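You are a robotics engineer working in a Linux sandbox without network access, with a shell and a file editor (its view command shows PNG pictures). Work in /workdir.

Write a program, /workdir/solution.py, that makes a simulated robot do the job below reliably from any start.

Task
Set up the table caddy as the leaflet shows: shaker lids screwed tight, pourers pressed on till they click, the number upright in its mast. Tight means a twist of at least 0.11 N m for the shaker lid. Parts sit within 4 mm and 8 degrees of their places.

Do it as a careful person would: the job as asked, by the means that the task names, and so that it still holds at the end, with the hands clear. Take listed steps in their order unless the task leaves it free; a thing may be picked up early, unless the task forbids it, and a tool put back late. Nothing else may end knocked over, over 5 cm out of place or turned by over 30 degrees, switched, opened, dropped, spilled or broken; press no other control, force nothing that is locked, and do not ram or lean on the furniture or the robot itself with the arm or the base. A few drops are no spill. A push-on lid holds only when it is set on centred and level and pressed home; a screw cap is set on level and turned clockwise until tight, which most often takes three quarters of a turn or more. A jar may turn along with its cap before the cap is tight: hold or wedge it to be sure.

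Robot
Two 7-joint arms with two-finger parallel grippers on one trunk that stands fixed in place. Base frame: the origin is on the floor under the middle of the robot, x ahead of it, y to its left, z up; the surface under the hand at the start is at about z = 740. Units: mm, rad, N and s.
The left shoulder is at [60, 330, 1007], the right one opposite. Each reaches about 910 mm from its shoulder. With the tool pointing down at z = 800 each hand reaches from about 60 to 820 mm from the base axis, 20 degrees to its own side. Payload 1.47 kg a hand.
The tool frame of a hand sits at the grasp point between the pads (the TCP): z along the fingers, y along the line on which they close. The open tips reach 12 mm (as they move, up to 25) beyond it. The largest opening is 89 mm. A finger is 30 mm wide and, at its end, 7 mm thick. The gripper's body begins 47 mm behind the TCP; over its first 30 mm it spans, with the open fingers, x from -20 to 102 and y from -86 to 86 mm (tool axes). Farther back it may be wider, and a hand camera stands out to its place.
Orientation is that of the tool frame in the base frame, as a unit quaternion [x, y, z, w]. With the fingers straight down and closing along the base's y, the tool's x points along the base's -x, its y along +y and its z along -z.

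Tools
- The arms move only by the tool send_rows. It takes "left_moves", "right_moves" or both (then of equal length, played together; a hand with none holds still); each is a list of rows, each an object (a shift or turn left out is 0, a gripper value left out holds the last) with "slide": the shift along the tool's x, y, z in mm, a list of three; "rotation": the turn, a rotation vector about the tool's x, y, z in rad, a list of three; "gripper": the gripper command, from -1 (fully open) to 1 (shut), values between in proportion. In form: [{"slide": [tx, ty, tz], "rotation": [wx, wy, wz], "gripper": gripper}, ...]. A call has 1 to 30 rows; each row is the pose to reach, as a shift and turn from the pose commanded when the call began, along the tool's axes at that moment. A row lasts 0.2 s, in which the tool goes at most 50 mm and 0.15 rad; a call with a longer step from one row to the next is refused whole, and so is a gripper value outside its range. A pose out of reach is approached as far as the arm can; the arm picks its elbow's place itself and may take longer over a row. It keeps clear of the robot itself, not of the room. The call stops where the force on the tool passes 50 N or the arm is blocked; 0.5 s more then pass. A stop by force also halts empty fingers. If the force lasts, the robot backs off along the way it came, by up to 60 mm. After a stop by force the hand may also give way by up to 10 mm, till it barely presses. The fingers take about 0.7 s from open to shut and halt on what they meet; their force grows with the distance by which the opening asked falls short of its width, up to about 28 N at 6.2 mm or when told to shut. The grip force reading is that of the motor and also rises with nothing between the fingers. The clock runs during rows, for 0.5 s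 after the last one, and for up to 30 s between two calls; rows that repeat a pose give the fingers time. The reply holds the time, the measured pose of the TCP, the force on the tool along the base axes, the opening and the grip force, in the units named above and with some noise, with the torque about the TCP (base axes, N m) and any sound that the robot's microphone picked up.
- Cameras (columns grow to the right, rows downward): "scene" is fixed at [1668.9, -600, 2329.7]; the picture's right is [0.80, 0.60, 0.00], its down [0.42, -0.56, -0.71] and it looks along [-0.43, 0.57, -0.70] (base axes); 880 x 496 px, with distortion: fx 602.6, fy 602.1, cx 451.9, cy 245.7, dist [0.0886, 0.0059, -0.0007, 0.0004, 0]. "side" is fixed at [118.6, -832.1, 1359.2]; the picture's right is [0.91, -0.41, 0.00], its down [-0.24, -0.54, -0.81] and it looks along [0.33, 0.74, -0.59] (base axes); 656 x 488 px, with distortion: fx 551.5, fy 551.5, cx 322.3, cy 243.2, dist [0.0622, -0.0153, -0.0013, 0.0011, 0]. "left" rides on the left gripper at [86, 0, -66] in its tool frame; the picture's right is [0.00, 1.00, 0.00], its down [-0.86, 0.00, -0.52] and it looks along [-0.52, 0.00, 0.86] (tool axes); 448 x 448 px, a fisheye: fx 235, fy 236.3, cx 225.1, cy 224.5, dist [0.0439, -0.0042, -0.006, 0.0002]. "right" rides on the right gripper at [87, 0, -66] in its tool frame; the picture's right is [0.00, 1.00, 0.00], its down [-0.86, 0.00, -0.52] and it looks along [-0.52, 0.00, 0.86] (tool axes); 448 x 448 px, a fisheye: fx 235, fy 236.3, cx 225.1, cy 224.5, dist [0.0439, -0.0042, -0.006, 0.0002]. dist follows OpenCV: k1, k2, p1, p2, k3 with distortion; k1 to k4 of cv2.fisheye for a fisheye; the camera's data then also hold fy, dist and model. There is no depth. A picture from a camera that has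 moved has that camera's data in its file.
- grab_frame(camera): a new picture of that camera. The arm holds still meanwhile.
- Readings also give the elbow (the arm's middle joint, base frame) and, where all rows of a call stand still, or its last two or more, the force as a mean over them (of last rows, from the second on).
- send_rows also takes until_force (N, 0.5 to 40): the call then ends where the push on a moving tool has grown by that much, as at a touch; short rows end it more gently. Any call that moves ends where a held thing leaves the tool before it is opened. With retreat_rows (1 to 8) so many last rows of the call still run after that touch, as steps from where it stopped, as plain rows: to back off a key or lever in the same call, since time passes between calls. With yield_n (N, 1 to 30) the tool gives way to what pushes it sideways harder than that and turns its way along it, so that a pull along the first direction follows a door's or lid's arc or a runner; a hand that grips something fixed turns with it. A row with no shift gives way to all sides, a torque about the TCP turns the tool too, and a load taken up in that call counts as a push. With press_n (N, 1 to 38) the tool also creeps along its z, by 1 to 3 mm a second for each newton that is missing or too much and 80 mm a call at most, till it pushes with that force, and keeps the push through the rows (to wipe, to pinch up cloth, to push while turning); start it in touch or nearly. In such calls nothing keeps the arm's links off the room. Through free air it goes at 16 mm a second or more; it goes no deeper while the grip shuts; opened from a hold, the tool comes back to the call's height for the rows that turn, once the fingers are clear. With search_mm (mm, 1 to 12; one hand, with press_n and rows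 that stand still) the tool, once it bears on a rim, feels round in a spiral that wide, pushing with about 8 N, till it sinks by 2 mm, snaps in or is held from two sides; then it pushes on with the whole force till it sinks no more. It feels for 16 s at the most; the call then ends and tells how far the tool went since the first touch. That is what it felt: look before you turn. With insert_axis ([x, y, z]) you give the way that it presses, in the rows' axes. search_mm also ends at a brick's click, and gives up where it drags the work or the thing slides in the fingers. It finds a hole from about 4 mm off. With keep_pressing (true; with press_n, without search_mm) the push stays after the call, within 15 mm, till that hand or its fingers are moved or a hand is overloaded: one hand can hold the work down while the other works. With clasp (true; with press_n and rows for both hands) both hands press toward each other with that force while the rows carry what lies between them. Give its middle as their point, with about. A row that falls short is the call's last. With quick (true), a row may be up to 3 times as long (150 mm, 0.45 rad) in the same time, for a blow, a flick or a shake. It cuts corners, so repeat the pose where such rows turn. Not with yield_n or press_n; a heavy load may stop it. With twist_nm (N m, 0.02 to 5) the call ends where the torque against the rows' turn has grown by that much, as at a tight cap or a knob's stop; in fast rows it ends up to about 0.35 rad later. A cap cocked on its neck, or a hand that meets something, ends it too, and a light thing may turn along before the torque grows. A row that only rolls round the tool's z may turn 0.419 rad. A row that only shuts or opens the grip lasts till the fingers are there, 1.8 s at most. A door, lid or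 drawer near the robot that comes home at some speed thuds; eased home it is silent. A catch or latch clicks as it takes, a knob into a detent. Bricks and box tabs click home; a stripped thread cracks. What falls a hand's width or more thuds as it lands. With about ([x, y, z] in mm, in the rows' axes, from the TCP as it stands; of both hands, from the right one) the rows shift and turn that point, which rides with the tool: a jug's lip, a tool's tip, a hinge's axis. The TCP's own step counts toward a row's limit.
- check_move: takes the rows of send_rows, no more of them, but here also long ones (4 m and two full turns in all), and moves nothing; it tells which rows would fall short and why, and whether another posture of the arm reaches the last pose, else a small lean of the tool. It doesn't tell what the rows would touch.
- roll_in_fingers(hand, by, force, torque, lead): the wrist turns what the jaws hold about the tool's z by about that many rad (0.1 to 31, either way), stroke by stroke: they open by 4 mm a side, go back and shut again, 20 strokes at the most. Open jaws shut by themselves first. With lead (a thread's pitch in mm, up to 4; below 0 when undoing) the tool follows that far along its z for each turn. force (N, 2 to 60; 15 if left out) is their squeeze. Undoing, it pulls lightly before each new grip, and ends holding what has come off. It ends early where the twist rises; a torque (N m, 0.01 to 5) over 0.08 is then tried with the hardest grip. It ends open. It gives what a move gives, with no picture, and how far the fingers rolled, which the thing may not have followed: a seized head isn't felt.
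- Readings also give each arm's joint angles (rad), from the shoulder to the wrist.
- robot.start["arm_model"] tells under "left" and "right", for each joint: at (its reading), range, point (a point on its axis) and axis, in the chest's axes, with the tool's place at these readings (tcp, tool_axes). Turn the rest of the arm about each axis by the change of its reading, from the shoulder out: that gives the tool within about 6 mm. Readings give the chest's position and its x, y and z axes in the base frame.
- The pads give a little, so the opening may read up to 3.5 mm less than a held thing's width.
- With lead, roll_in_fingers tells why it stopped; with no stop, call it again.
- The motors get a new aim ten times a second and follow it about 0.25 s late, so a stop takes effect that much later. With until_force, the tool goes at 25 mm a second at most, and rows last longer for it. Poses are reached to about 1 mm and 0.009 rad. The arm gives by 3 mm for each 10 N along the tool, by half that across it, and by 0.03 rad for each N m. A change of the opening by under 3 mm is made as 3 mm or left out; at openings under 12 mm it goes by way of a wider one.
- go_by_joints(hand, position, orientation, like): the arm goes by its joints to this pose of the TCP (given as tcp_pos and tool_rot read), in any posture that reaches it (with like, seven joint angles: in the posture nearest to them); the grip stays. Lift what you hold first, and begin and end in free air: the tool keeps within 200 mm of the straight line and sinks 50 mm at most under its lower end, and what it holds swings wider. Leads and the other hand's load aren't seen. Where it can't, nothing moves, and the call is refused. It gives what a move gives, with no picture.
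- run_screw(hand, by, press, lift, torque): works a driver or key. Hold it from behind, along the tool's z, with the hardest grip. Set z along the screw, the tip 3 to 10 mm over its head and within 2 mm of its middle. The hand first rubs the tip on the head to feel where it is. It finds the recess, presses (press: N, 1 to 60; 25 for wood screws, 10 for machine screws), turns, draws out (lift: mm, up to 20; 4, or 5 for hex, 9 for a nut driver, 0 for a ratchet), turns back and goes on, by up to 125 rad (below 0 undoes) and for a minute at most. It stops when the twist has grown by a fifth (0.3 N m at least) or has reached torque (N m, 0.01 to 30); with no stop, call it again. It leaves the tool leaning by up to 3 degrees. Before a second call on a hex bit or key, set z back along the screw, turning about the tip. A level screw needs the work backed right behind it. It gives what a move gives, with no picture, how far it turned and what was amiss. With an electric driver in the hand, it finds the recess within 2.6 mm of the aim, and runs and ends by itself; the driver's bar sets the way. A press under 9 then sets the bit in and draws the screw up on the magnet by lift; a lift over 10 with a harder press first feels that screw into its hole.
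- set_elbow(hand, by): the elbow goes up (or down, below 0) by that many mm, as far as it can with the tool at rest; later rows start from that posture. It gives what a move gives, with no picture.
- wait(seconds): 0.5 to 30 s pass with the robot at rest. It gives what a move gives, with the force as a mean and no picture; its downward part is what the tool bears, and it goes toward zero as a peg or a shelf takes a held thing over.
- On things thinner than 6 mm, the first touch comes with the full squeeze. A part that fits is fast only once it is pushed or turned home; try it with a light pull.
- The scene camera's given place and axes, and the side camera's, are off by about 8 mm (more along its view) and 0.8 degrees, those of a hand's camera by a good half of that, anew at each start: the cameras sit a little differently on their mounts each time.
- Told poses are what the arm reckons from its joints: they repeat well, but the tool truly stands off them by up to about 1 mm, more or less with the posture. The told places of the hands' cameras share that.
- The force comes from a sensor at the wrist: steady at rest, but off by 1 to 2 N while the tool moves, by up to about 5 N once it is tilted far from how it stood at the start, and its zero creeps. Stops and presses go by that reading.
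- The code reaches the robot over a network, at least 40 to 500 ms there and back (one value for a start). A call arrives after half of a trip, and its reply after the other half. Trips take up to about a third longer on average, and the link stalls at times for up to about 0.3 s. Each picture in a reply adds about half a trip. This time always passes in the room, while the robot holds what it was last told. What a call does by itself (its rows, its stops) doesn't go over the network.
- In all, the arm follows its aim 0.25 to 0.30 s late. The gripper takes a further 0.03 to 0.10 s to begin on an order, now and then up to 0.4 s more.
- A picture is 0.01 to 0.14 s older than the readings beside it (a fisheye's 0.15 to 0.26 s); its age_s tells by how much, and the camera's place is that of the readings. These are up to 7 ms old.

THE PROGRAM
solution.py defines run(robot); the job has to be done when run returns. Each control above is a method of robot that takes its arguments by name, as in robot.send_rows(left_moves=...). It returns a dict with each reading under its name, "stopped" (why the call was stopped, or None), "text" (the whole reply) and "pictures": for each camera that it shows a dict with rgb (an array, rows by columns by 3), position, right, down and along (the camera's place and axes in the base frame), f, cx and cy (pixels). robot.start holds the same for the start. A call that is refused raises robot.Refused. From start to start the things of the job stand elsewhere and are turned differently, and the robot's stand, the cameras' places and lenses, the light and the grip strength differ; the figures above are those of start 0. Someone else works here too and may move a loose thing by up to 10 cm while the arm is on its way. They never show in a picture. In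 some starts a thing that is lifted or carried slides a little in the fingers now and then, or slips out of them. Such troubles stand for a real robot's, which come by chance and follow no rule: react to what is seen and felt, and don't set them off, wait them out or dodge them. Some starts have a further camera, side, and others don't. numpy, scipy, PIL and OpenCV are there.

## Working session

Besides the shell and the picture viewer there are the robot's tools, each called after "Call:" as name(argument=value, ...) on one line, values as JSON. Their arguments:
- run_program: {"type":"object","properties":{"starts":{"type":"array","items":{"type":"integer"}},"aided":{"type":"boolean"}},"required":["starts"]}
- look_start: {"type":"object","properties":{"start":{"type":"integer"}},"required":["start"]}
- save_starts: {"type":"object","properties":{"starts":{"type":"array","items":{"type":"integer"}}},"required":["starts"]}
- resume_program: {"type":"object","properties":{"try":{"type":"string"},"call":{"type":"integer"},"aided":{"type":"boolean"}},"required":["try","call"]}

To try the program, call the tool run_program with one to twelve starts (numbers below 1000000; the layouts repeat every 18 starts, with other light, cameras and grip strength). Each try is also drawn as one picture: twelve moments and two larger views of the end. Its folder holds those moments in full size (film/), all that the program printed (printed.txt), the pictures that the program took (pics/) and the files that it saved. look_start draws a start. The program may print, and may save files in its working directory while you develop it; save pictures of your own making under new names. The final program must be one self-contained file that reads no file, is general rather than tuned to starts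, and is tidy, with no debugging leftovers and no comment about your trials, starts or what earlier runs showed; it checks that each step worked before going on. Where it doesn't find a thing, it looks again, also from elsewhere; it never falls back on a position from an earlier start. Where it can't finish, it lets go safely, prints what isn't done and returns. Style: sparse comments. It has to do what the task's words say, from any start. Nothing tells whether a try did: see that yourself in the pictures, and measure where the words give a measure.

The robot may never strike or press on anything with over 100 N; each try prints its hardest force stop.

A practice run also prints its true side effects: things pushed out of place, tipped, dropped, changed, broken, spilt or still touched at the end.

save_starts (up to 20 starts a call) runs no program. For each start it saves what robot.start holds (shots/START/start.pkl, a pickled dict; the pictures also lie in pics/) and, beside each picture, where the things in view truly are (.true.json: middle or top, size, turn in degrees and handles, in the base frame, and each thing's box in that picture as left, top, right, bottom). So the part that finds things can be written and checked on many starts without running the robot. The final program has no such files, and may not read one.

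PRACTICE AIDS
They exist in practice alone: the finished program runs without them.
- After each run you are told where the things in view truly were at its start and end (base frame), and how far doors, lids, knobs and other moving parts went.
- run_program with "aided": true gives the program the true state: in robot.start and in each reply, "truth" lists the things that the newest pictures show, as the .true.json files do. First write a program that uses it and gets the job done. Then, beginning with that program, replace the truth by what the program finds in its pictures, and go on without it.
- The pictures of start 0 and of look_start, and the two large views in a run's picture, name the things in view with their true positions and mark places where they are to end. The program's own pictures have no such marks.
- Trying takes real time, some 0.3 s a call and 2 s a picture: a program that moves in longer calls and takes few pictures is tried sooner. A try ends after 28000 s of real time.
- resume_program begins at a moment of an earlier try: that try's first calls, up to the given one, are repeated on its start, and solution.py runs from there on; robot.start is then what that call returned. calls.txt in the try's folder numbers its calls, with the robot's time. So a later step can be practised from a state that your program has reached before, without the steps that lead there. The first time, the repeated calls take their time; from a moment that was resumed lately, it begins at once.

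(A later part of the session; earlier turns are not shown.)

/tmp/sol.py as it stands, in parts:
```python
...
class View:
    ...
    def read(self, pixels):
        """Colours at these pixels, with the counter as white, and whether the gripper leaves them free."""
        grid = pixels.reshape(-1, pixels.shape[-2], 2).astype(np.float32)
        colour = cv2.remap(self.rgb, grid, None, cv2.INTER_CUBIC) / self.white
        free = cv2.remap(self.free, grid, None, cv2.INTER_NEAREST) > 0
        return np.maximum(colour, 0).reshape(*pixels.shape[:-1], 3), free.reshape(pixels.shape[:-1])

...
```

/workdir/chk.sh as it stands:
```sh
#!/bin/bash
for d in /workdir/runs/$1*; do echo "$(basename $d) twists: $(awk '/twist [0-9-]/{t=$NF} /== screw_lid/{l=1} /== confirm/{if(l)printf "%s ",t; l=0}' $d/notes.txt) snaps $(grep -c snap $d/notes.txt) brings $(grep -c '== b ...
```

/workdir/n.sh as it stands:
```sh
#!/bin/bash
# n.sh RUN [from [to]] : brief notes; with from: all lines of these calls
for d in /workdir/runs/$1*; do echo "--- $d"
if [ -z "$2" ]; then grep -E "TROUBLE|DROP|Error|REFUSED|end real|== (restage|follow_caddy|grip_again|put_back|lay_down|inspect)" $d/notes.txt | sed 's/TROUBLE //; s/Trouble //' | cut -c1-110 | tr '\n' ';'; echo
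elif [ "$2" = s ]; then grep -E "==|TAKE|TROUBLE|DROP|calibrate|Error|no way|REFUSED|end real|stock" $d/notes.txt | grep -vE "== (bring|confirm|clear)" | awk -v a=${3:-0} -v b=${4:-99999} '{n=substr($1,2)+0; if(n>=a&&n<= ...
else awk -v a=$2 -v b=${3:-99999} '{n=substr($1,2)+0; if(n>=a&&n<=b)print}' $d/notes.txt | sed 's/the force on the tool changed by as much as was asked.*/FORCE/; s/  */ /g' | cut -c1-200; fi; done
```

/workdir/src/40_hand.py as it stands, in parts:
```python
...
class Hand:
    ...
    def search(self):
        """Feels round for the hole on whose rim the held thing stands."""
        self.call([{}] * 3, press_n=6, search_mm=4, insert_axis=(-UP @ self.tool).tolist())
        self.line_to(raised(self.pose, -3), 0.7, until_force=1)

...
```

Call:
run_program(starts=[188,189,190,191,192,193,194,195])

```text
start 188: the program ran to its end; ended at 1003 s after 608 calls; force stops 0; side effects: none; picture: runs/048_start188/film.png
truly, at the start (base frame, mm): table caddy middle [644.0, 13.0, 756.0], turned -176.0 degrees; cheese shaker middle [494.0, 170.0, 777.0], turned 57.0 degrees; chili shaker middle [741.0, 277.0, 777.0], turned -10.0 degrees; herb shaker middle [595.0, 196.0, 777.0], turned 107.0 degrees; oil cruet middle [564.0, 320.0, 793.0], turned -176.0 degrees; vinegar cruet middle [760.0, 164.0, 793.0], turned 6.0 degrees; number mast middle [738.0, -148.0, 815.0], turned -110.0 degrees; table number card middle [708.0, -227.0, 776.0], turned -110.0 degrees; shaker lid middle [557.0, -333.0, 749.0], turned 17.0 degrees; shaker lid middle [669.0, -414.0, 749.0], turned -80.0 degrees; shaker lid middle [470.0, -65.0, 749.0], turned 7.0 degrees; pourer middle [521.0, -448.0, 755.0], turned 137.0 degrees; pourer middle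 [569.0, -165.0, 755.0], turned 63.0 degrees; number holder middle [722.0, -190.0, 751.0], turned -110.0 degrees
truly, at the end (base frame, mm): table caddy middle [641.0, 19.0, 756.0], turned -179.0 degrees; cheese shaker middle [709.0, 55.0, 785.0], turned 118.0 degrees; chili shaker middle [641.0, 54.0, 785.0], turned -78.0 degrees; herb shaker middle [573.0, 53.0, 785.0], turned 81.0 degrees; oil cruet middle [711.0, -17.0, 801.0], turned -166.0 degrees; vinegar cruet middle [575.0, -18.0, 801.0], turned -54.0 degrees; number mast middle [642.0, -17.0, 818.0], turned -179.0 degrees; table number card middle [641.0, -17.0, 907.0], turned -180.0 degrees; shaker lid middle [573.0, 53.0, 819.0], turned -180.0 degrees; shaker lid middle [641.0, 54.0, 819.0], turned 28.0 degrees; shaker lid middle [709.0, 55.0, 819.0], turned 167.0 degrees; pourer middle [575.0, -18.0, 863.0], turned -103.0 degrees; pourer middle [711.0, -17.0, 863.0], turned -150.0 degrees; portion collar middle [540.0, 480.0, 746.0], turned -90.0 degrees; portion collar middle [540.0, 545.0, 746.0], turned -90.0 degrees; guide bush middle [550.0, 620.0, 747.0], turned -90.0 degrees

start 189: the program ran to its end; ended at 367 s after 230 calls; force stops 0; side effects: none; picture: runs/048_start189/film.png
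truly, at the start (base frame, mm): table caddy middle [672.0, -42.0, 756.0], turned -91.0 degrees; cheese shaker middle [481.0, 7.0, 777.0], turned 160.0 degrees; chili shaker middle [585.0, 366.0, 777.0], turned 129.0 degrees; herb shaker middle [715.0, 173.0, 777.0], turned -41.0 degrees; oil cruet middle [793.0, 273.0, 793.0], turned 173.0 degrees; vinegar cruet middle [592.0, 150.0, 793.0], turned 120.0 degrees; number mast middle [638.0, -214.0, 815.0], turned -88.0 degrees; table number card middle [642.0, -299.0, 776.0], turned -88.0 degrees; shaker lid middle [512.0, -441.0, 749.0], turned 38.0 degrees; shaker lid middle [620.0, -447.0, 749.0], turned -30.0 degrees; shaker lid middle [810.0, -284.0, 749.0], turned 9.0 degrees; pourer middle [541.0, -158.0, 755.0], turned 162.0 degrees; pourer middle [547.0, -239.0, 755.0], turned 55.0 degrees; number holder middle [640.0, -259.0, 751.0], turned -88.0 degrees
truly, at the end (base frame, mm): table caddy middle [671.0, -43.0, 756.0], turned -91.0 degrees; cheese shaker middle [625.0, -372.0, 764.0], turned -166.0 degrees; chili shaker middle [634.0, -44.0, 785.0], turned 145.0 degrees; herb shaker middle [635.0, -112.0, 785.0], turned -51.0 degrees; oil cruet middle [793.0, 273.0, 793.0], turned 173.0 degrees; vinegar cruet middle [592.0, 150.0, 793.0], turned 120.0 degrees; number mast middle [639.0, -542.0, 783.0], turned -84.0 degrees; table number card middle [653.0, -563.0, 776.0], turned -76.0 degrees; shaker lid middle [512.0, -441.0, 749.0], turned 38.0 degrees; shaker lid middle [615.0, -333.0, 764.0], turned 14.0 degrees; shaker lid middle [810.0, -284.0, 749.0], turned 9.0 degrees; pourer middle [541.0, -158.0, 755.0], turned 162.0 degrees; pourer middle [547.0, -239.0, 755.0], turned 55.0 degrees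; portion collar middle [540.0, 480.0, 746.0], turned -90.0 degrees; portion collar middle [540.0, 545.0, 746.0], turned -90.0 degrees; guide bush middle [550.0, 620.0, 747.0], turned -90.0 degrees
Trouble: the lid does not sit on the neck
Trouble: the right hand was stopped: stopped in row 11 (right hand): the force on the tool changed by as much as was asked; the commanded pose now lies on the row's line, as far along as the tool got
Trouble: the right hand was stopped: stopped in row 10 (right hand): the force on the tool changed by as much as was asked; the commanded pose now lies on the row's line, as far along as the tool got
Trouble: the right hand was stopped: stopped in row 10 (right hand): the force on the tool changed by as much as was asked; the commanded pose now lies on the row's line, as far along as the tool got
Trouble: the right hand was stopped: stopped in row 10 (right hand): the force on the tool changed by as much as was asked; the commanded pose now lies on the row's line, as far along as the tool got
Trouble: the right hand was stopped: stopped in row 10 (right hand): the force on the tool changed by as much as was asked; the commanded pose now lies on the row's line, as far along as the tool got
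Trouble: the right hand was stopped: stopped in row 10 (right hand): the force on the tool changed by as much as was asked; the commanded pose now lies on the row's line, as far along as the tool got
Trouble: the right hand was stopped: stopped in row 10 (right hand): the force on the tool changed by as much as was asked; the commanded pose now lies on the row's line, as far along as the tool got
Trouble: the right hand was stopped: stopped in row 10 (right hand): the force on the tool changed by as much as was asked; the commanded pose now lies on the row's line, as far along as the tool got
Not done: lid tight on the cheese; lid tight on the chili; lid tight on the herbs; oil cruet in its well; vinegar cruet in its well; pourer clicked onto the oil; pourer clicked onto the vinegar; mast in its socket; number card in the mast; final check

start 190: the program ran to its end; ended at 989 s after 587 calls; force stops 0; side effects: none; picture: runs/048_start190/film.png
truly, at the start (base frame, mm): table caddy middle [513.0, -77.0, 756.0], turned -157.0 degrees; cheese shaker middle [473.0, 332.0, 777.0], turned -149.0 degrees; chili shaker middle [523.0, 191.0, 777.0], turned 154.0 degrees; herb shaker middle [636.0, 86.0, 777.0], turned 25.0 degrees; oil cruet middle [514.0, 109.0, 793.0], turned -145.0 degrees; vinegar cruet middle [445.0, 207.0, 793.0], turned -121.0 degrees; number mast middle [683.0, -138.0, 815.0], turned -92.0 degrees; table number card middle [680.0, -223.0, 776.0], turned -92.0 degrees; shaker lid middle [548.0, -379.0, 749.0], turned 23.0 degrees; shaker lid middle [472.0, -324.0, 749.0], turned -179.0 degrees; shaker lid middle [591.0, -281.0, 749.0], turned 152.0 degrees; pourer middle [499.0, -231.0, 755.0], turned -21.0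 degrees; pourer middle [385.0, -238.0, 755.0], turned -159.0 degrees; caddy leaflet middle [843.0, 24.0, 873.0], turned -91.0 degrees
truly, at the end (base frame, mm): table caddy middle [511.0, -75.0, 756.0], turned -159.0 degrees; cheese shaker middle [562.0, -19.0, 785.0], turned -171.0 degrees; chili shaker middle [499.0, -43.0, 785.0], turned -153.0 degrees; herb shaker middle [436.0, -68.0, 785.0], turned 9.0 degrees; oil cruet middle [589.0, -84.0, 801.0], turned -125.0 degrees; vinegar cruet middle [462.0, -134.0, 801.0], turned -122.0 degrees; number mast middle [524.0, -110.0, 818.0], turned -159.0 degrees; table number card middle [524.0, -112.0, 907.0], turned -159.0 degrees; shaker lid middle [499.0, -43.0, 819.0], turned -156.0 degrees; shaker lid middle [436.0, -68.0, 819.0], turned 14.0 degrees; shaker lid middle [562.0, -19.0, 819.0], turned -51.0 degrees; pourer middle [589.0, -84.0, 863.0], turned 120.0 degrees; pourer middle [462.0, -134.0, 863.0], turned -87.0 degrees; portion collar middle [490.0, 480.0, 746.0], turned -90.0 degrees; portion collar middle [490.0, 545.0, 746.0], turned -90.0 degrees; guide bush middle [500.0, 620.0, 747.0], turned -90.0 degrees

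start 191: the program ran to its end; ended at 1202 s after 697 calls; force stops 0; side effects: none; picture: runs/048_start191/film.png
truly, at the start (base frame, mm): table caddy middle [691.0, -72.0, 756.0], turned 91.0 degrees; cheese shaker middle [683.0, 161.0, 777.0], turned -29.0 degrees; chili shaker middle [598.0, 321.0, 777.0], turned -148.0 degrees; herb shaker middle [732.0, 285.0, 777.0], turned 131.0 degrees; oil cruet middle [513.0, 173.0, 793.0], turned 89.0 degrees; vinegar cruet middle [520.0, 30.0, 793.0], turned -72.0 degrees; number mast middle [704.0, -237.0, 815.0], turned -98.0 degrees; table number card middle [692.0, -321.0, 776.0], turned -98.0 degrees; shaker lid middle [743.0, -418.0, 749.0], turned 73.0 degrees; shaker lid middle [849.0, -204.0, 749.0], turned 140.0 degrees; shaker lid middle [572.0, -270.0, 749.0], turned 29.0 degrees; pourer middle [537.0, -151.0, 755.0], turned 42.0 degrees; pourer middle [547.0, -85.0, 755.0], turned 143.0 degrees; number holder middle [697.0, -282.0, 751.0], turned -98.0 degrees
truly, at the end (base frame, mm): table caddy middle [687.0, -72.0, 756.0], turned 90.0 degrees; cheese shaker middle [721.0, -139.0, 785.0], turned 78.0 degrees; chili shaker middle [720.0, -72.0, 785.0], turned 54.0 degrees; herb shaker middle [721.0, -4.0, 785.0], turned -66.0 degrees; oil cruet middle [651.0, -140.0, 801.0], turned 79.0 degrees; vinegar cruet middle [651.0, -4.0, 801.0], turned -72.0 degrees; number mast middle [650.0, -73.0, 818.0], turned -90.0 degrees; table number card middle [650.0, -73.0, 907.0], turned -90.0 degrees; shaker lid middle [720.0, -72.0, 819.0], turned -155.0 degrees; shaker lid middle [721.0, -4.0, 819.0], turned -155.0 degrees; shaker lid middle [721.0, -139.0, 819.0], turned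 35.0 degrees; pourer middle [651.0, -4.0, 863.0], turned 131.0 degrees; pourer middle [651.0, -140.0, 863.0], turned 129.0 degrees; portion collar middle [590.0, 480.0, 746.0], turned -90.0 degrees; portion collar middle [590.0, 545.0, 746.0], turned -90.0 degrees

start 192: the program ran to its end; ended at 1220 s after 627 calls; force stops 0; side effects: none; picture: runs/048_start192/film.png
truly, at the start (base frame, mm): table caddy middle [581.0, -135.0, 756.0], turned -84.0 degrees; cheese shaker middle [505.0, 233.0, 777.0], turned 123.0 degrees; chili shaker middle [607.0, 61.0, 777.0], turned 62.0 degrees; herb shaker middle [418.0, -51.0, 777.0], turned 113.0 degrees; oil cruet middle [526.0, 82.0, 793.0], turned 47.0 degrees; vinegar cruet middle [433.0, 54.0, 793.0], turned -69.0 degrees; number mast middle [539.0, -299.0, 815.0], turned -94.0 degrees; table number card middle [533.0, -383.0, 776.0], turned -94.0 degrees; shaker lid middle [420.0, -286.0, 749.0], turned 84.0 degrees; shaker lid middle [481.0, -526.0, 749.0], turned 39.0 degrees; shaker lid middle [378.0, -364.0, 749.0], turned -144.0 degrees; pourer middle [638.0, -512.0, 755.0], turned 126.0 degrees; pourer middle [405.0, -187.0, 755.0], turned 39.0 degrees; caddy leaflet middle [788.0, -87.0, 873.0], turned -88.0 degrees; number holder middle [536.0, -343.0, 751.0], turned -94.0 degrees; pump knob middle [540.0, 335.0, 751.0], turned -90.0 degrees
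truly, at the end (base frame, mm): table caddy middle [583.0, -134.0, 756.0], turned -85.0 degrees; cheese shaker middle [542.0, -70.0, 785.0], turned 23.0 degrees; chili shaker middle [550.0, -138.0, 785.0], turned -95.0 degrees; herb shaker middle [556.0, -205.0, 785.0], turned -13.0 degrees; oil cruet middle [615.0, -62.0, 801.0], turned 43.0 degrees; vinegar cruet middle [626.0, -198.0, 801.0], turned -69.0 degrees; number mast middle [621.0, -130.0, 818.0], turned -85.0 degrees; table number card middle [620.0, -131.0, 907.0], turned -84.0 degrees; shaker lid middle [550.0, -138.0, 819.0], turned -158.0 degrees; shaker lid middle [542.0, -70.0, 819.0], turned -136.0 degrees; shaker lid middle [556.0, -205.0, 819.0], turned -2.0 degrees; pourer middle [626.0, -198.0, 863.0], turned -77.0 degrees; pourer middle [615.0, -62.0, 863.0], turned 78.0 degrees; portion collar middle [440.0, 445.0, 746.0], turned -90.0 degrees; portion collar middle [440.0, 380.0, 746.0], turned -90.0 degrees; guide bush middle [450.0, 520.0, 747.0], turned -90.0 degrees

start 193: the program ran to its end; ended at 1406 s after 870 calls; force stops 0; side effects: none; picture: runs/048_start193/film.png
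truly, at the start (base frame, mm): table caddy middle [669.0, 116.0, 756.0], turned 92.0 degrees; cheese shaker middle [487.0, 231.0, 777.0], turned 74.0 degrees; chili shaker middle [595.0, 327.0, 777.0], turned -149.0 degrees; herb shaker middle [509.0, 52.0, 777.0], turned -123.0 degrees; oil cruet middle [803.0, 291.0, 793.0], turned -161.0 degrees; vinegar cruet middle [727.0, 329.0, 793.0], turned -54.0 degrees; number mast middle [625.0, -135.0, 815.0], turned -57.0 degrees; table number card middle [672.0, -206.0, 776.0], turned -57.0 degrees; shaker lid middle [825.0, -296.0, 749.0], turned -157.0 degrees; shaker lid middle [520.0, -185.0, 749.0], turned 0.0 degrees; shaker lid middle [571.0, -335.0, 749.0], turned 105.0 degrees; pourer middle [522.0, -53.0, 755.0], turned -34.0 degrees; pourer middle [769.0, -394.0, 755.0], turned 86.0 degrees; number holder middle [650.0, -173.0, 751.0], turned -57.0 degrees
truly, at the end (base frame, mm): table caddy middle [668.0, 116.0, 756.0], turned 92.0 degrees; cheese shaker middle [707.0, 49.0, 785.0], turned 36.0 degrees; chili shaker middle [704.0, 116.0, 785.0], turned 171.0 degrees; herb shaker middle [700.0, 185.0, 785.0], turned -175.0 degrees; oil cruet middle [633.0, 48.0, 801.0], turned -135.0 degrees; vinegar cruet middle [630.0, 184.0, 801.0], turned -54.0 degrees; number mast middle [632.0, 115.0, 818.0], turned -88.0 degrees; table number card middle [632.0, 115.0, 907.0], turned 92.0 degrees; shaker lid middle [704.0, 116.0, 819.0], turned -63.0 degrees; shaker lid middle [707.0, 49.0, 819.0], turned 69.0 degrees; shaker lid middle [700.0, 185.0, 819.0], turned -148.0 degrees; pourer middle [630.0, 184.0, 863.0], turned 102.0 degrees; pourer middle [633.0, 48.0, 863.0], turned 11.0 degrees; portion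 collar middle [540.0, 480.0, 746.0], turned -90.0 degrees; portion collar middle [540.0, 545.0, 746.0], turned -90.0 degrees; guide bush middle [550.0, 620.0, 747.0], turned -90.0 degrees
Trouble: the lid slipped out of the hand
Trouble: the pourer slipped out of the hand

start 194: the program ran to its end; ended at 1090 s after 648 calls; force stops 0; side effects: none; picture: runs/048_start194/film.png
truly, at the start (base frame, mm): table caddy middle [660.0, -37.0, 756.0], turned -81.0 degrees; cheese shaker middle [648.0, 138.0, 777.0], turned 61.0 degrees; chili shaker middle [504.0, 98.0, 777.0], turned -36.0 degrees; herb shaker middle [696.0, 262.0, 777.0], turned -124.0 degrees; oil cruet middle [589.0, 268.0, 793.0], turned -13.0 degrees; vinegar cruet middle [725.0, 161.0, 793.0], turned -11.0 degrees; number mast middle [667.0, -216.0, 815.0], turned -99.0 degrees; table number card middle [654.0, -300.0, 776.0], turned -99.0 degrees; shaker lid middle [515.0, 12.0, 749.0], turned 80.0 degrees; shaker lid middle [567.0, -222.0, 749.0], turned -95.0 degrees; shaker lid middle [497.0, -184.0, 749.0], turned -5.0 degrees; pourer middle [497.0, -111.0, 755.0], turned 86.0 degrees; pourer middle [640.0, -411.0, 755.0], turned 26.0 degrees; number holder middle [660.0, -260.0, 751.0], turned -99.0 degrees
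truly, at the end (base frame, mm): table caddy middle [658.0, -39.0, 756.0], turned -83.0 degrees; cheese shaker middle [615.0, 24.0, 785.0], turned 42.0 degrees; chili shaker middle [624.0, -43.0, 785.0], turned -76.0 degrees; herb shaker middle [633.0, -111.0, 785.0], turned 107.0 degrees; oil cruet middle [687.0, 34.0, 801.0], turned -55.0 degrees; vinegar cruet middle [705.0, -101.0, 801.0], turned 40.0 degrees; number mast middle [695.0, -34.0, 818.0], turned -83.0 degrees; table number card middle [697.0, -33.0, 907.0], turned -83.0 degrees; shaker lid middle [615.0, 24.0, 819.0], turned -26.0 degrees; shaker lid middle [624.0, -43.0, 819.0], turned 56.0 degrees; shaker lid middle [633.0, -111.0, 819.0], turned 97.0 degrees; pourer middle [687.0, 34.0, 863.0], turned 146.0 degrees; pourer middle [705.0, -101.0, 863.0], turned -104.0 degrees; portion collar middle [540.0, 480.0, 746.0], turned -90.0 degrees; portion collar middle [540.0, 545.0, 746.0], turned -90.0 degrees; guide bush middle [550.0, 620.0, 747.0], turned -90.0 degrees

start 195: the program ran to its end; ended at 1112 s after 697 calls; force stops 0; side effects: none; picture: runs/048_start195/film.png
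truly, at the start (base frame, mm): table caddy middle [455.0, -55.0, 756.0], turned -94.0 degrees; cheese shaker middle [445.0, 192.0, 777.0], turned -73.0 degrees; chili shaker middle [328.0, 71.0, 777.0], turned 16.0 degrees; herb shaker middle [492.0, 275.0, 777.0], turned -109.0 degrees; oil cruet middle [486.0, 102.0, 793.0], turned -147.0 degrees; vinegar cruet middle [343.0, 215.0, 793.0], turned -17.0 degrees; number mast middle [516.0, -218.0, 815.0], turned -89.0 degrees; table number card middle [517.0, -303.0, 776.0], turned -89.0 degrees; shaker lid middle [401.0, -390.0, 749.0], turned 31.0 degrees; shaker lid middle [302.0, -307.0, 749.0], turned -113.0 degrees; shaker lid middle [304.0, -43.0, 749.0], turned 73.0 degrees; pourer middle [606.0, -287.0, 755.0], turned -69.0 degrees; pourer middle [373.0, -198.0, 755.0], turned -4.0 degrees; caddy leaflet middle [666.0, 65.0, 873.0], turned -92.0 degrees; number holder middle [517.0, -263.0, 751.0], turned -89.0 degrees; pump knob middle [440.0, 435.0, 751.0], turned -90.0 degrees
truly, at the end (base frame, mm): table caddy middle [455.0, -55.0, 756.0], turned -94.0 degrees; cheese shaker middle [426.0, 15.0, 785.0], turned -86.0 degrees; chili shaker middle [421.0, -53.0, 785.0], turned -16.0 degrees; herb shaker middle [416.0, -121.0, 785.0], turned -152.0 degrees; oil cruet middle [497.0, 11.0, 801.0], turned -147.0 degrees; vinegar cruet middle [488.0, -125.0, 801.0], turned -17.0 degrees; number mast middle [493.0, -58.0, 818.0], turned -94.0 degrees; table number card middle [493.0, -57.0, 907.0], turned -94.0 degrees; shaker lid middle [421.0, -53.0, 819.0], turned -31.0 degrees; shaker lid middle [416.0, -121.0, 819.0], turned 119.0 degrees; shaker lid middle [426.0, 15.0, 819.0], turned -108.0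 degrees; pourer middle [497.0, 11.0, 863.0], turned 140.0 degrees; pourer middle [488.0, -125.0, 863.0], turned 43.0 degrees; portion collar middle [340.0, 480.0, 746.0], turned -90.0 degrees; portion collar middle [340.0, 545.0, 746.0], turned -90.0 degrees; pump knob middle [440.0, 435.0, 751.0], turned -90.0 degrees
Trouble: the pourer is not where it was
```

```bash
cd /workdir && ./chk.sh 048; ./n.sh 048_start189 s | grep -v stock | cut -c1-130 | tail -24 | head -8; ./n.sh 048_start189 125 230 | grep -vE "look|caddy v" | sed 's/ j .* \(FORCE\)/ \1/; s/ j [-0-9. ]*//' | awk '/screw_lid/{p=1} p' | cut -c1-150
```

```text
048_start188 twists: 0.253 0.181 0.185  snaps 2 brings 12 searches 0 thuds 0 reach 0
048_start189 twists:  snaps 0 brings 7 searches 0 thuds 0 reach 0
048_start190 twists: 0.191 0.194 0.214  snaps 2 brings 12 searches 0 thuds 0 reach 0
048_start191 twists: 0.189 0.187 0.326  snaps 2 brings 12 searches 0 thuds 0 reach 0
048_start192 twists: 0.203 0.201 0.220  snaps 2 brings 12 searches 0 thuds 0 reach 0
048_start193 twists: 0.216 0.191 0.326  snaps 2 brings 14 searches 1 thuds 0 reach 0
048_start194 twists: 0.183 0.187 0.284  snaps 2 brings 12 searches 0 thuds 0 reach 0
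048_start195 twists: 0.181 0.223 0.196  snaps 2 brings 12 searches 0 thuds 0 reach 0
[98 159s] TAKE chili left cost 2.3 yaw -90 lean 0 set -90
[123 199s] == seat_jar herbs
[123 199s] TAKE herbs left cost 5.8 yaw -80 lean 32 set -90
[147 235s] == screw_lid cheese
[153 244s] TAKE lid right cost 1.4 yaw 50 lean 0 set 120
[195 308s] TROUBLE Trouble the lid does not sit on the neck
[196 310s] == put_back right
[201 318s] TROUBLE Trouble the right hand was stopped: stopped in row 11 (right hand): the force on the tool changed by as much as
[147 235s] == screw_lid cheese
[148 236s] > l 4 [ 636.2 -107.6 896.3] -90.1 32.0 F [1.0, -1.3, -1.1] Tz -0.05 w 61.9
[149 238s] > l 0 {'off': 0.9} [570.7 4.5 912. ] -62.0 25.5 F [0.4, -1.3, -0.6] Tz 0.05 w 61.9
[150 240s] > l 0 {'off': 0.6} [505.7 115.5 950.4] -34.3 19.2 F [0.2, -1.1, -0.2] Tz 0.05 w 61.9
[151 241s] > l 0 {'off': 0.2} [440.3 227.1 988.5] -5.9 12.8 F [-0.6, -0.5, 0.3] Tz 0.02 w 61.9
[152 242s] > l 0 {'off': 0.5} [ 375.1 338.8 1027.2] 21.9 6.5 F [-0.4, -0.4, 0.0] Tz 0.01 w 61.9
[153 244s] > l 0 {'off': 1.0} [ 309.7 450.7 1050.6] 49.9 0.2 F [-0.6, -0.3, -0.3] Tz 0.0 w 61.9
[153 244s] TAKE lid right cost 1.4 yaw 50 lean 0 set 120
[154 245s] > r 1 {'g': np.float64(-0.48)} [ 310.4 -449.7 1050.1] -50.1 -0.0 F [-0.5, 0.0, -0.4] Tz -0.01 w 66.0
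[155 246s] > r 0 {'off': 0.7} [ 414.7 -448.2 1008.4] -16.7 0.1 F [-0.3, 0.1, 0.0] Tz -0.01 w 66.0
[156 248s] > r 0 {'off': 0.3} [ 517.8 -447.4 938.3] 16.6 -0.0 F [-0.3, -0.1, -0.1] Tz -0.01 w 66.0
[157 250s] > r 0 {'off': 1.0} [ 621.2 -447.1 867.6] 50.1 0.0 F [-0.2, -0.2, -0.5] Tz -0.01 w 66.0
[158 254s] > r 14 {'until_force': 12} [ 621.8 -446.9 809.8] 50.1 0.0 F [-0.2, -0.2, -0.3] Tz -0.01 w 66.0
[159 254s] fit 118 lid v 28 (12, 12, 0, 0, 0, 6) score 0.82 seen 1.00 d [-1.1 -0.4 0. ] 
[159 254s] fit 119 lid v 28 (2.5, 2.5, 2.5, 0, 0, 1.0) score 0.83 seen 1.00 d [-0.8 -0.2 0.5] 
[159 254s] fit 120 lid v 28 (2.5, 2.5, 2.5, 0, 0, 1.0) score 0.83 seen 1.00 d [-0.7 -0.2 0.6] 
[160 255s] > r 3 [ 621.2 -446.6 797.5] 50.1 0.0 F [-0.3, -0.1, -0.2] Tz -0.01 w 66.0
[161 258s] > r 9 {'until_force': 8} [ 621.4 -446.8 764.6] 50.1 0.0 F [-0.3, 0.0, -0.1] Tz 0.0 w 66.0
[162 258s] fit 121 lid v 29 (5, 5, 0, 0, 0, 6) score 0.80 seen 1.00 d [-1.3 -0.9 0. ] 
[162 258s] fit 122 lid v 29 (2.5, 2.5, 2.5, 0, 0, 1.0) score 0.86 seen 1.00 d [ 0.1 -0.1 1.2] 
[162 258s] fit 123 lid v 29 (2.5, 2.5, 2.5, 0, 0, 1.0) score 0.86 seen 1.00 d [ 0.1 -0.1 1.2] 
[163 260s] > r 1 {'g': 1} [ 621.4 -446.8 764.7] 50.1 0.0 F [0.0, 0.1, 0.0] Tz -0.01 w 46.1
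[164 262s] > r 5 [ 621.6 -446.2 792.9] 50.1 -0.0 F [-0.4, -0.2, -0.4] Tz -0.01 w 46.1
[164 262s] == bring right 
[165 263s] > r 3 [ 621.3 -446.5 805. ] 50.1 0.0 F [0.0, -0.4, -0.6] Tz -0.01 w 46.1
[166 264s] > r 0 {'off': 0.4} [ 512.5 -316.9 827.2] 70.5 0.0 F [0.1, -0.1, -0.3] Tz -0.01 w 46.1
[167 266s] > r 0 {'off': 0.4} [ 491.8 -214.2 847.4] 86.8 0.1 F [-0.4, 0.1, -0.3] Tz 0.0 w 46.1
[168 268s] > r 0 {'off': 0.9} [ 549.1 -111.3 878.6] 103.6 -0.0 F [-0.3, -0.2, -0.4] Tz -0.01 w 46.1
[169 270s] > r 0 {'off': 0.9} [658.1 -8.3 889. ] 120.0 0.1 F [0.0, 0.0, -0.3] Tz -0.01 w 46.1
[170 272s] > r 5 {'until_force': 12} [658.2 -7.8 876.6] 119.9 0.2 F [-0.1, 0.1, -0.2] Tz -0.01 w 46.1
[171 272s] HELD 125 lid v 30 0.77 0.77 0.78 0.77 0.78 0.25 0.27 d [ 0.5 -0.9 1.7] 
[171 272s] fit 141 cheese v 30 (5, 5, 0, 0, 0, 0) score 0.57 seen 1.00 d [0.2 0.7 0. ] 
[171 272s] fit 142 cheese v 30 (2.5, 2.5, 2.5, 0, 0, 0.0) score 0.62 seen 1.00 d [-0.2 0.5 1.8] 
[171 272s] fit 143 cheese v 30 (2.5, 2.5, 2.5, 0, 0, 0.0) score 0.62 seen 1.00 d [-0.2 0.5 1.8] 
[172 274s] > r 6 [639.4 27.4 854.7] 119.9 0.2 F [-0.1, -0.1, -0.5] Tz 0.0 w 46.1
[173 279s] > r 17 {'until_force': 4} [638.9 27.4 834. ] 119.9 0.0 F [-0.7, 0.0, 1.3] Tz -0.02 w 46.1
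[174 280s] > r 5 [639.1 27.2 854.6] 119.9 0.2 F [-0.3, -0.1, -2.0] Tz -0.01 w 46.1
[174 280s] == bring right 
[175 282s] > r 4 [638.6 26.6 889.2] 119.9 0.2 F [-0.1, 0.1, -1.5] Tz 0.0 w 46.1
[176 282s] > r 0 {'off': 2.6} [659.5 -5.4 890.5] 120.1 0.2 F [1.2, 2.0, -0.1] Tz -0.01 w 46.1
[177 284s] > r 6 {'until_force': 12} [660.4 -5.1 876.9] 120.0 0.3 F [1.9, 3.0, 0.1] Tz -0.02 w 46.1
[178 284s] HELD 145 lid v 31 0.33 0.66 0.71 0.33 0.38 0.32 0.35 d [-3.8 -1. 5.8] 
[178 284s] fit 161 cheese v 31 (5, 5, 0, 0, 0, 0) score 0.38 seen 1.00 d [-0.5 -0.9 0. ] 
[178 284s] fit 162 cheese v 31 (2.5, 2.5, 2.5, 0, 0, 0.0) score 0.41 seen 1.00 d [-0.8 -0.9 3.1] 
[178 284s] fit 163 cheese v 31 (2.5, 2.5, 2.5, 0, 0, 0.0) score 0.41 seen 1.00 d [-0.7 -0.9 3. ] 
[179 287s] > r 6 [636.6 29.7 855.8] 119.8 -0.7 F [0.9, -0.7, 6.0] Tz 0.02 w 46.1
[180 288s] > r 20 {'until_force': 4} [635.9 29.8 855.6] 120.0 -1.1 F [-0.1, -0.2, 0.0] Tz -0.01 w 46.1 FORCE
[181 290s] > r 3 [636.3 32. 850.4] 120.0 -0.1 F [-0.9, 0.0, -2.0] Tz -0.02 w 46.1
[181 290s] == bring right 
[182 291s] > r 4 [636.4 32.2 886. ] 120.0 -0.1 F [-0.5, 0.1, -1.8] Tz -0.01 w 46.1
[183 292s] > r 0 {'off': 4.0} [656.8 -0.8 889.6] 120.1 0.3 F [1.0, 3.4, 0.0] Tz -0.02 w 46.1
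[184 294s] > r 6 {'until_force': 12} [658. -1.3 874.6] 120.2 0.5 F [2.5, 3.4, -0.2] Tz 0.0 w 46.1
[185 294s] HELD 165 lid v 32 0.25 0.45 0.71 0.32 0.33 0.31 0.31 d [-0.6 -1.1 8.4] 
[185 294s] fit 181 cheese v 32 (5, 5, 0, 0, 0, 0) score 0.42 seen 1.00 d [ 0.4 -0. 0. ] 
[185 294s] fit 182 cheese v 32 (2.5, 2.5, 2.5, 0, 0, 0.0) score 0.43 seen 1.00 d [ 0.2 -0.1 1.8] 
[185 294s] fit 183 cheese v 32 (2.5, 2.5, 2.5, 0, 0, 0.0) score 0.43 seen 1.00 d [ 0.3 -0.1 1.5] 
[186 296s] > r 5 [637.8 27.3 855.4] 119.7 3.4 F [-2.0, -1.7, 11.0] Tz -0.05 w 46.1
[187 298s] > r 22 {'until_force': 4} [637.3 27.7 855.5] 119.9 3.1 F [1.5, 1.4, -0.8] Tz 0.01 w 46.1 FORCE
[188 299s] > r 3 [637.8 26. 855.5] 119.6 4.2 F [-0.9, 0.4, 7.3] Tz -0.01 w 46.1
[188 299s] == bring right 
[189 300s] > r 4 [636.6 24. 885.5] 119.2 4.2 F [-0.3, -0.2, -2.0] Tz -0.02 w 46.1
[190 301s] > r 0 {'off': 6.5} [658.7 -3.1 890.9] 120.0 5.2 F [1.2, 5.1, 2.5] Tz -0.03 w 46.1
[191 303s] > r 7 {'until_force': 12} [659.6 -3.6 872.1] 120.3 4.8 F [2.1, 4.8, 0.9] Tz -0.01 w 46.1
[192 303s] HELD 185 lid v 33 0.28 0.36 0.36 0.34 0.35 0.32 0.30 d [2.2 1.3 1.4] 
[192 303s] fit 201 cheese v 33 (5, 5, 0, 0, 0, 0) score 0.37 seen 1.00 d [-0.1 0.1 0. ] 
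[192 303s] fit 202 cheese v 33 (2.5, 2.5, 2.5, 0, 0, 0.0) score 0.36 seen 1.00 d [-0.2 0.1 1.3] 
[192 303s] fit 203 cheese v 33 (2.5, 2.5, 2.5, 0, 0, 0.0) score 0.36 seen 1.00 d [-0.2 0.1 1.7] 
[193 306s] > r 5 [639.5 20.4 856.9] 119.7 -0.6 F [-1.3, -1.6, 4.8] Tz -0.05 w 46.1
[194 307s] > r 18 {'until_force': 4} [638.8 19.6 856.7] 119.8 -0.7 F [-0.9, 0.1, -0.1] Tz -0.01 w 46.1 FORCE
[195 308s] > r 3 [639. 25.1 856.7] 119.8 -0.4 F [-1.1, -1.9, 2.0] Tz -0.04 w 46.1
[195 308s] TROUBLE Trouble the lid does not sit on the neck
[195 308s] == clear
[196 310s] > r 6 [638.7 25.3 901.6] 119.7 -0.3 F [-0.4, 0.0, -2.0] Tz -0.01 w 46.1
[196 310s] == put_back right
[197 312s] > r 0 {'off': 1.3} [ 634.3 -104.6 951.5] 100.4 -0.1 F [-0.4, -0.5, -1.9] Tz -0.02 w 46.1
[198 313s] > r 0 {'off': 1.1} [ 628.6 -236. 949.6] 81.0 -0.0 F [-0.3, 0.4, -1.7] Tz -0.01 w 46.1
[199 315s] > r 0 {'off': 1.3} [ 625.8 -340.8 939.4] 65.5 0.1 F [-0.4, 0.4, -1.9] Tz -0.01 w 46.1
[200 316s] > r 0 {'off': 0.9} [ 621.1 -446. 883.4] 50.1 -0.1 F [-0.4, 0.0, -1.7] Tz -0.02 w 46.1
[201 318s] > r 16 {'until_force': 12} [ 622.3 -445.3 847.6] 50.1 -0.1 F [-0.4, -0.2, -1.9] Tz -0.01 w 46.1 FORCE
[201 318s] TROUBLE Trouble the right hand was stopped: stopped in row 11 (right hand): FORCE
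[201 318s] == clear
[202 321s] > r 6 [ 621.4 -446.3 892.6] 50.1 -0.1 F [-0.4, 0.3, -1.6] Tz -0.01 w 46.1
[202 321s] == put_back right
[203 322s] > r 0 {'off': 0.7} [ 621.5 -447.5 878.5] 50.1 -0.0 F [-0.4, 0.3, -1.7] Tz -0.01 w 46.1
[204 324s] > r 15 {'until_force': 12} [ 622.5 -447.4 846.9] 50.1 -0.1 F [-0.2, 0.2, -1.9] Tz -0.02 w 46.1 FORCE
[204 324s] TROUBLE Trouble the right hand was stopped: stopped in row 10 (right hand): FORCE
[204 324s] == clear
[205 326s] > r 6 [ 621.8 -447.2 891.7] 50.1 -0.1 F [-0.1, -0.2, -1.8] Tz -0.01 w 46.1
[205 326s] == put_back right
[206 327s] > r 0 {'off': 0.4} [ 621.4 -447.1 877.9] 50.1 -0.0 F [-0.2, -0.3, -1.6] Tz -0.02 w 46.1
[207 330s] > r 15 {'until_force': 12} [ 622.2 -447.4 846.9] 50.2 0.0 F [-0.3, -0.3, -0.2] Tz -0.02 w 46.1 FORCE
[207 330s] TROUBLE Trouble the right hand was stopped: stopped in row 10 (right hand): FORCE
[207 330s] == clear
[208 332s] > r 6 [ 621.7 -447. 891.4] 50.1 0.1 F [-0.2, 0.0, -1.9] Tz -0.02 w 46.1
[208 332s] == put_back right
[209 332s] > r 0 {'off': 0.9} [ 622.2 -446.8 877.7] 50.1 0.0 F [-0.1, 0.2, -1.5] Tz -0.02 w 46.1
[210 335s] > r 15 {'until_force': 12} [ 622.7 -447.1 846.8] 50.1 0.0 F [0.4, -0.3, -0.3] Tz -0.02 w 46.1 FORCE
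[210 335s] TROUBLE Trouble the right hand was stopped: stopped in row 10 (right hand): FORCE
[210 335s] == clear
[211 337s] > r 6 [ 622.3 -447.2 891.9] 50.1 0.1 F [-0.2, 0.2, -2.1] Tz -0.01 w 46.1
[211 337s] == put_back right
[212 338s] > r 0 {'off': 0.7} [ 622. -446.5 878.1] 50.1 0.1 F [-0.3, -0.3, -1.9] Tz -0.01 w 46.1
[213 340s] > r 15 {'until_force': 12} [ 622.3 -447.4 846.6] 50.1 0.1 F [0.1, -0.1, -0.1] Tz -0.01 w 46.1 FORCE
[213 340s] TROUBLE Trouble the right hand was stopped: stopped in row 10 (right hand): FORCE
[213 340s] == clear
[214 342s] > r 6 [ 622.1 -446.6 892. ] 50.1 -0.2 F [-0.4, -0.3, -2.3] Tz -0.02 w 46.1
[214 342s] == put_back right
[215 343s] > r 0 {'off': 0.5} [ 621.4 -447.2 878.3] 50.1 0.0 F [-0.1, 0.1, -1.4] Tz -0.01 w 46.1
[216 346s] > r 15 {'until_force': 12} [ 622.6 -447.1 846.7] 50.1 0.0 F [-0.5, -0.3, -0.3] Tz -0.01 w 46.1 FORCE
[216 346s] TROUBLE Trouble the right hand was stopped: stopped in row 10 (right hand): FORCE
[216 346s] == clear
[217 347s] > r 6 [ 621.6 -447. 891.8] 50.1 -0.1 F [-0.2, -0.3, -1.8] Tz -0.02 w 46.1
[217 347s] == put_back right
[218 348s] > r 0 {'off': 0.4} [ 621.6 -447.1 877.6] 50.1 0.3 F [-0.4, -0.2, -1.9] Tz -0.02 w 46.1
[219 351s] > r 15 {'until_force': 12} [ 622.4 -447.8 846.6] 50.1 0.2 F [-0.1, -0.4, -0.2] Tz -0.02 w 46.1 FORCE
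[219 351s] TROUBLE Trouble the right hand was stopped: stopped in row 10 (right hand): FORCE
[219 351s] == clear
[220 353s] > r 6 [ 621.9 -447.1 891.7] 50.1 0.3 F [-0.3, -0.2, -2.2] Tz -0.02 w 46.1
[220 353s] == put_back right
[221 354s] > r 0 {'off': 0.5} [ 621.3 -446.7 878.2] 50.1 0.3 F [-0.4, -0.5, -1.5] Tz -0.01 w 46.1
[222 356s] > r 15 {'until_force': 12} [ 622.5 -447. 846.8] 50.2 0.2 F [-0.7, -0.2, -0.4] Tz -0.01 w 46.1 FORCE
[222 356s] TROUBLE Trouble the right hand was stopped: stopped in row 10 (right hand): FORCE
[222 356s] == lay_down right
[223 357s] > r 22 {'until_force': 3} [ 622.1 -446.9 846.8] 50.2 0.2 F [-0.2, -0.4, 0.0] Tz -0.01 w 46.1 FORCE
[224 358s] > r 3 [ 622.3 -446.9 847. ] 50.1 -0.0 F [-0.5, -0.1, 0.2] Tz -0.01 w 46.1
[225 359s] > r 1 {'g': -0.35} [ 622.1 -446.8 846.7] 50.1 -0.0 F [-0.4, -0.1, -0.2] Tz -0.01 w 60.0
[226 361s] > r 6 [ 621.8 -447.1 891.7] 50.1 -0.0 F [-0.3, -0.3, -0.2] Tz -0.01 w 60.0
[227 362s] > r 3 [ 621.3 -447.1 914.5] 50.1 -0.0 F [-0.4, -0.1, -0.2] Tz -0.01 w 60.0
[228 364s] > r 0 {'off': 0.7} [ 509.8 -448.4 971.1] 14.5 -0.1 F [-0.1, -0.1, 0.0] Tz -0.01 w 60.0
[229 365s] > r 0 {'off': 0.8} [ 398.6 -449.6 1026.9] -21.6 0.1 F [-0.4, -0.2, -0.6] Tz -0.01 w 60.0
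[230 366s] > r 0 {'off': 0.1} [ 310. -449.9 1049.9] -50.3 0.0 F [-0.4, -0.2, -0.2] Tz -0.01 w 60.0
[230 366s] end real 505
```

View /workdir/runs/048_start189/film.png

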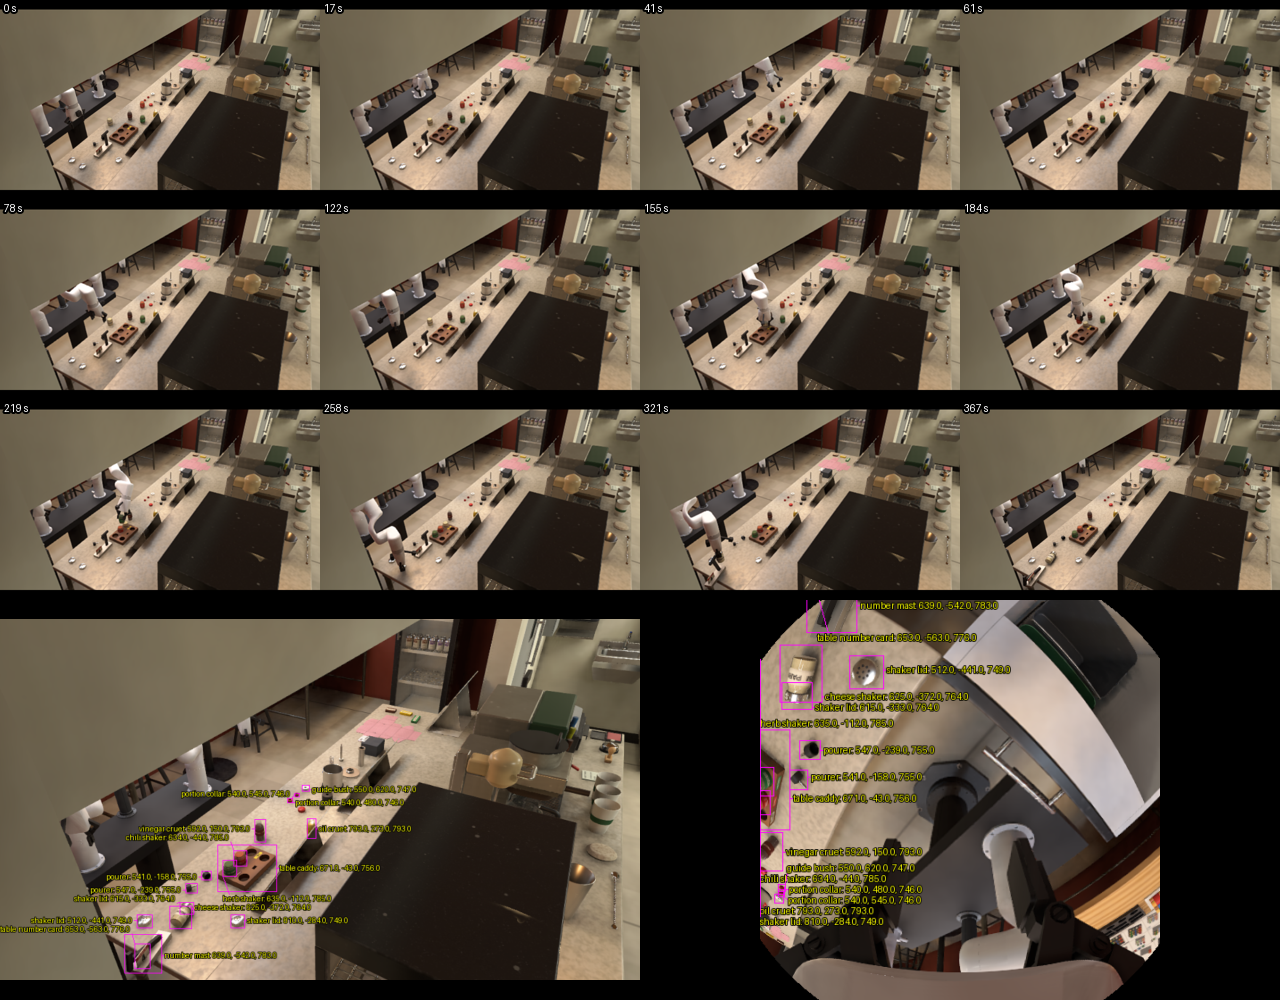

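```bash
cd /workdir && cat > /tmp/a.py <<'E'
import re,glob,numpy as np
out=[]
for d in sorted(glob.glob('runs/04[0-8]_*')):
    L=open(d+'/notes.txt').read().split('\n'); mode=False; prev=None; held=None
    for l in L:
        if '== screw_lid' in l: mode=True
        if '== tighten' in l or '== seat_jar' in l: mode=False
        if 'HELD' in l: held=l.split(' d ')[-1]
        m=re.search(r'> [lr] (\d+) (\{.*\})? *\[([^\]]*)\] \S+ (\S+) F \[([^\]]*)\]',l)
        if m:
            z=float(m[3].split()[2]); f=float(m[5].split(',')[2])
            if mode and m[2] and "'until_force': 4}" in m[2]: out.append((round(z-(prev[0]-22),1),round(f-prev[1],1),'FORCE' if 'changed' in l else '-',d[5:],m[4],held))
            prev=z,f
h=np.array([o[0] for o in out]); print(len(h),np.percentile(h,[0,2,10,50,90,98,100]))
out.sort()
for o in out[:8]+out[-8:]: print(o)
E
python3 /tmp/a.py; cd dev; python3 f.py 048_start189 220 2 4 123r 125r 145r 165r
```

```text
120 [ 1.3   6.    6.6   7.3   8.01 18.76 22.1 ]
(1.3, 1.8, '-', '048_start189', '0.0', '[ 0.5 -0.9  1.7] ')
(5.3, 0.8, 'FORCE', '041_start151', '31.7', '[-0.5  0.3 -0.5] ')
(6.0, 0.3, 'FORCE', '044_start177', '-15.9', '[0.2 0.7 0.2] ')
(6.0, 0.4, 'FORCE', '043_start171', '0.2', '[0.1 0.1 0.8] ')
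(6.0, 0.5, 'FORCE', '044_start163', '-8.0', '[ 0.5 -0.   0.8] ')
(6.2, 1.0, 'FORCE', '047_start183', '-8.0', '[ 0.5 -0.5  0.7] ')
(6.4, 0.3, 'FORCE', '047_start184', '-0.1', '[ 0.  -0.7  1.2] ')
(6.5, 0.3, 'FORCE', '044_start174', '-8.2', '[-0.1  0.1  0.7] ')
(8.2, 0.7, 'FORCE', '040_start144', '-7.9', '[ 0.5 -0.9  1.6] ')
(8.3, 0.2, 'FORCE', '048_start195', '-8.0', '[ 1.  -0.4  2.3] ')
(8.3, 0.7, 'FORCE', '047_start181', '-0.1', '[ 0.3 -0.4  2.2] ')
(10.1, 0.7, 'FORCE', '044_start174', '24.4', '[ 0.  -0.1  1.4] ')
(13.8, 0.4, 'FORCE', '044_start164', '8.1', '[-0.4 -0.1  2.1] ')
(21.8, -6.0, 'FORCE', '048_start189', '-1.1', '[-3.8 -1.   5.8] ')
(21.8, -4.9, 'FORCE', '048_start189', '-0.7', '[2.2 1.3 1.4] ')
(22.1, -11.8, 'FORCE', '048_start189', '3.1', '[-0.6 -1.1  8.4] ')
```

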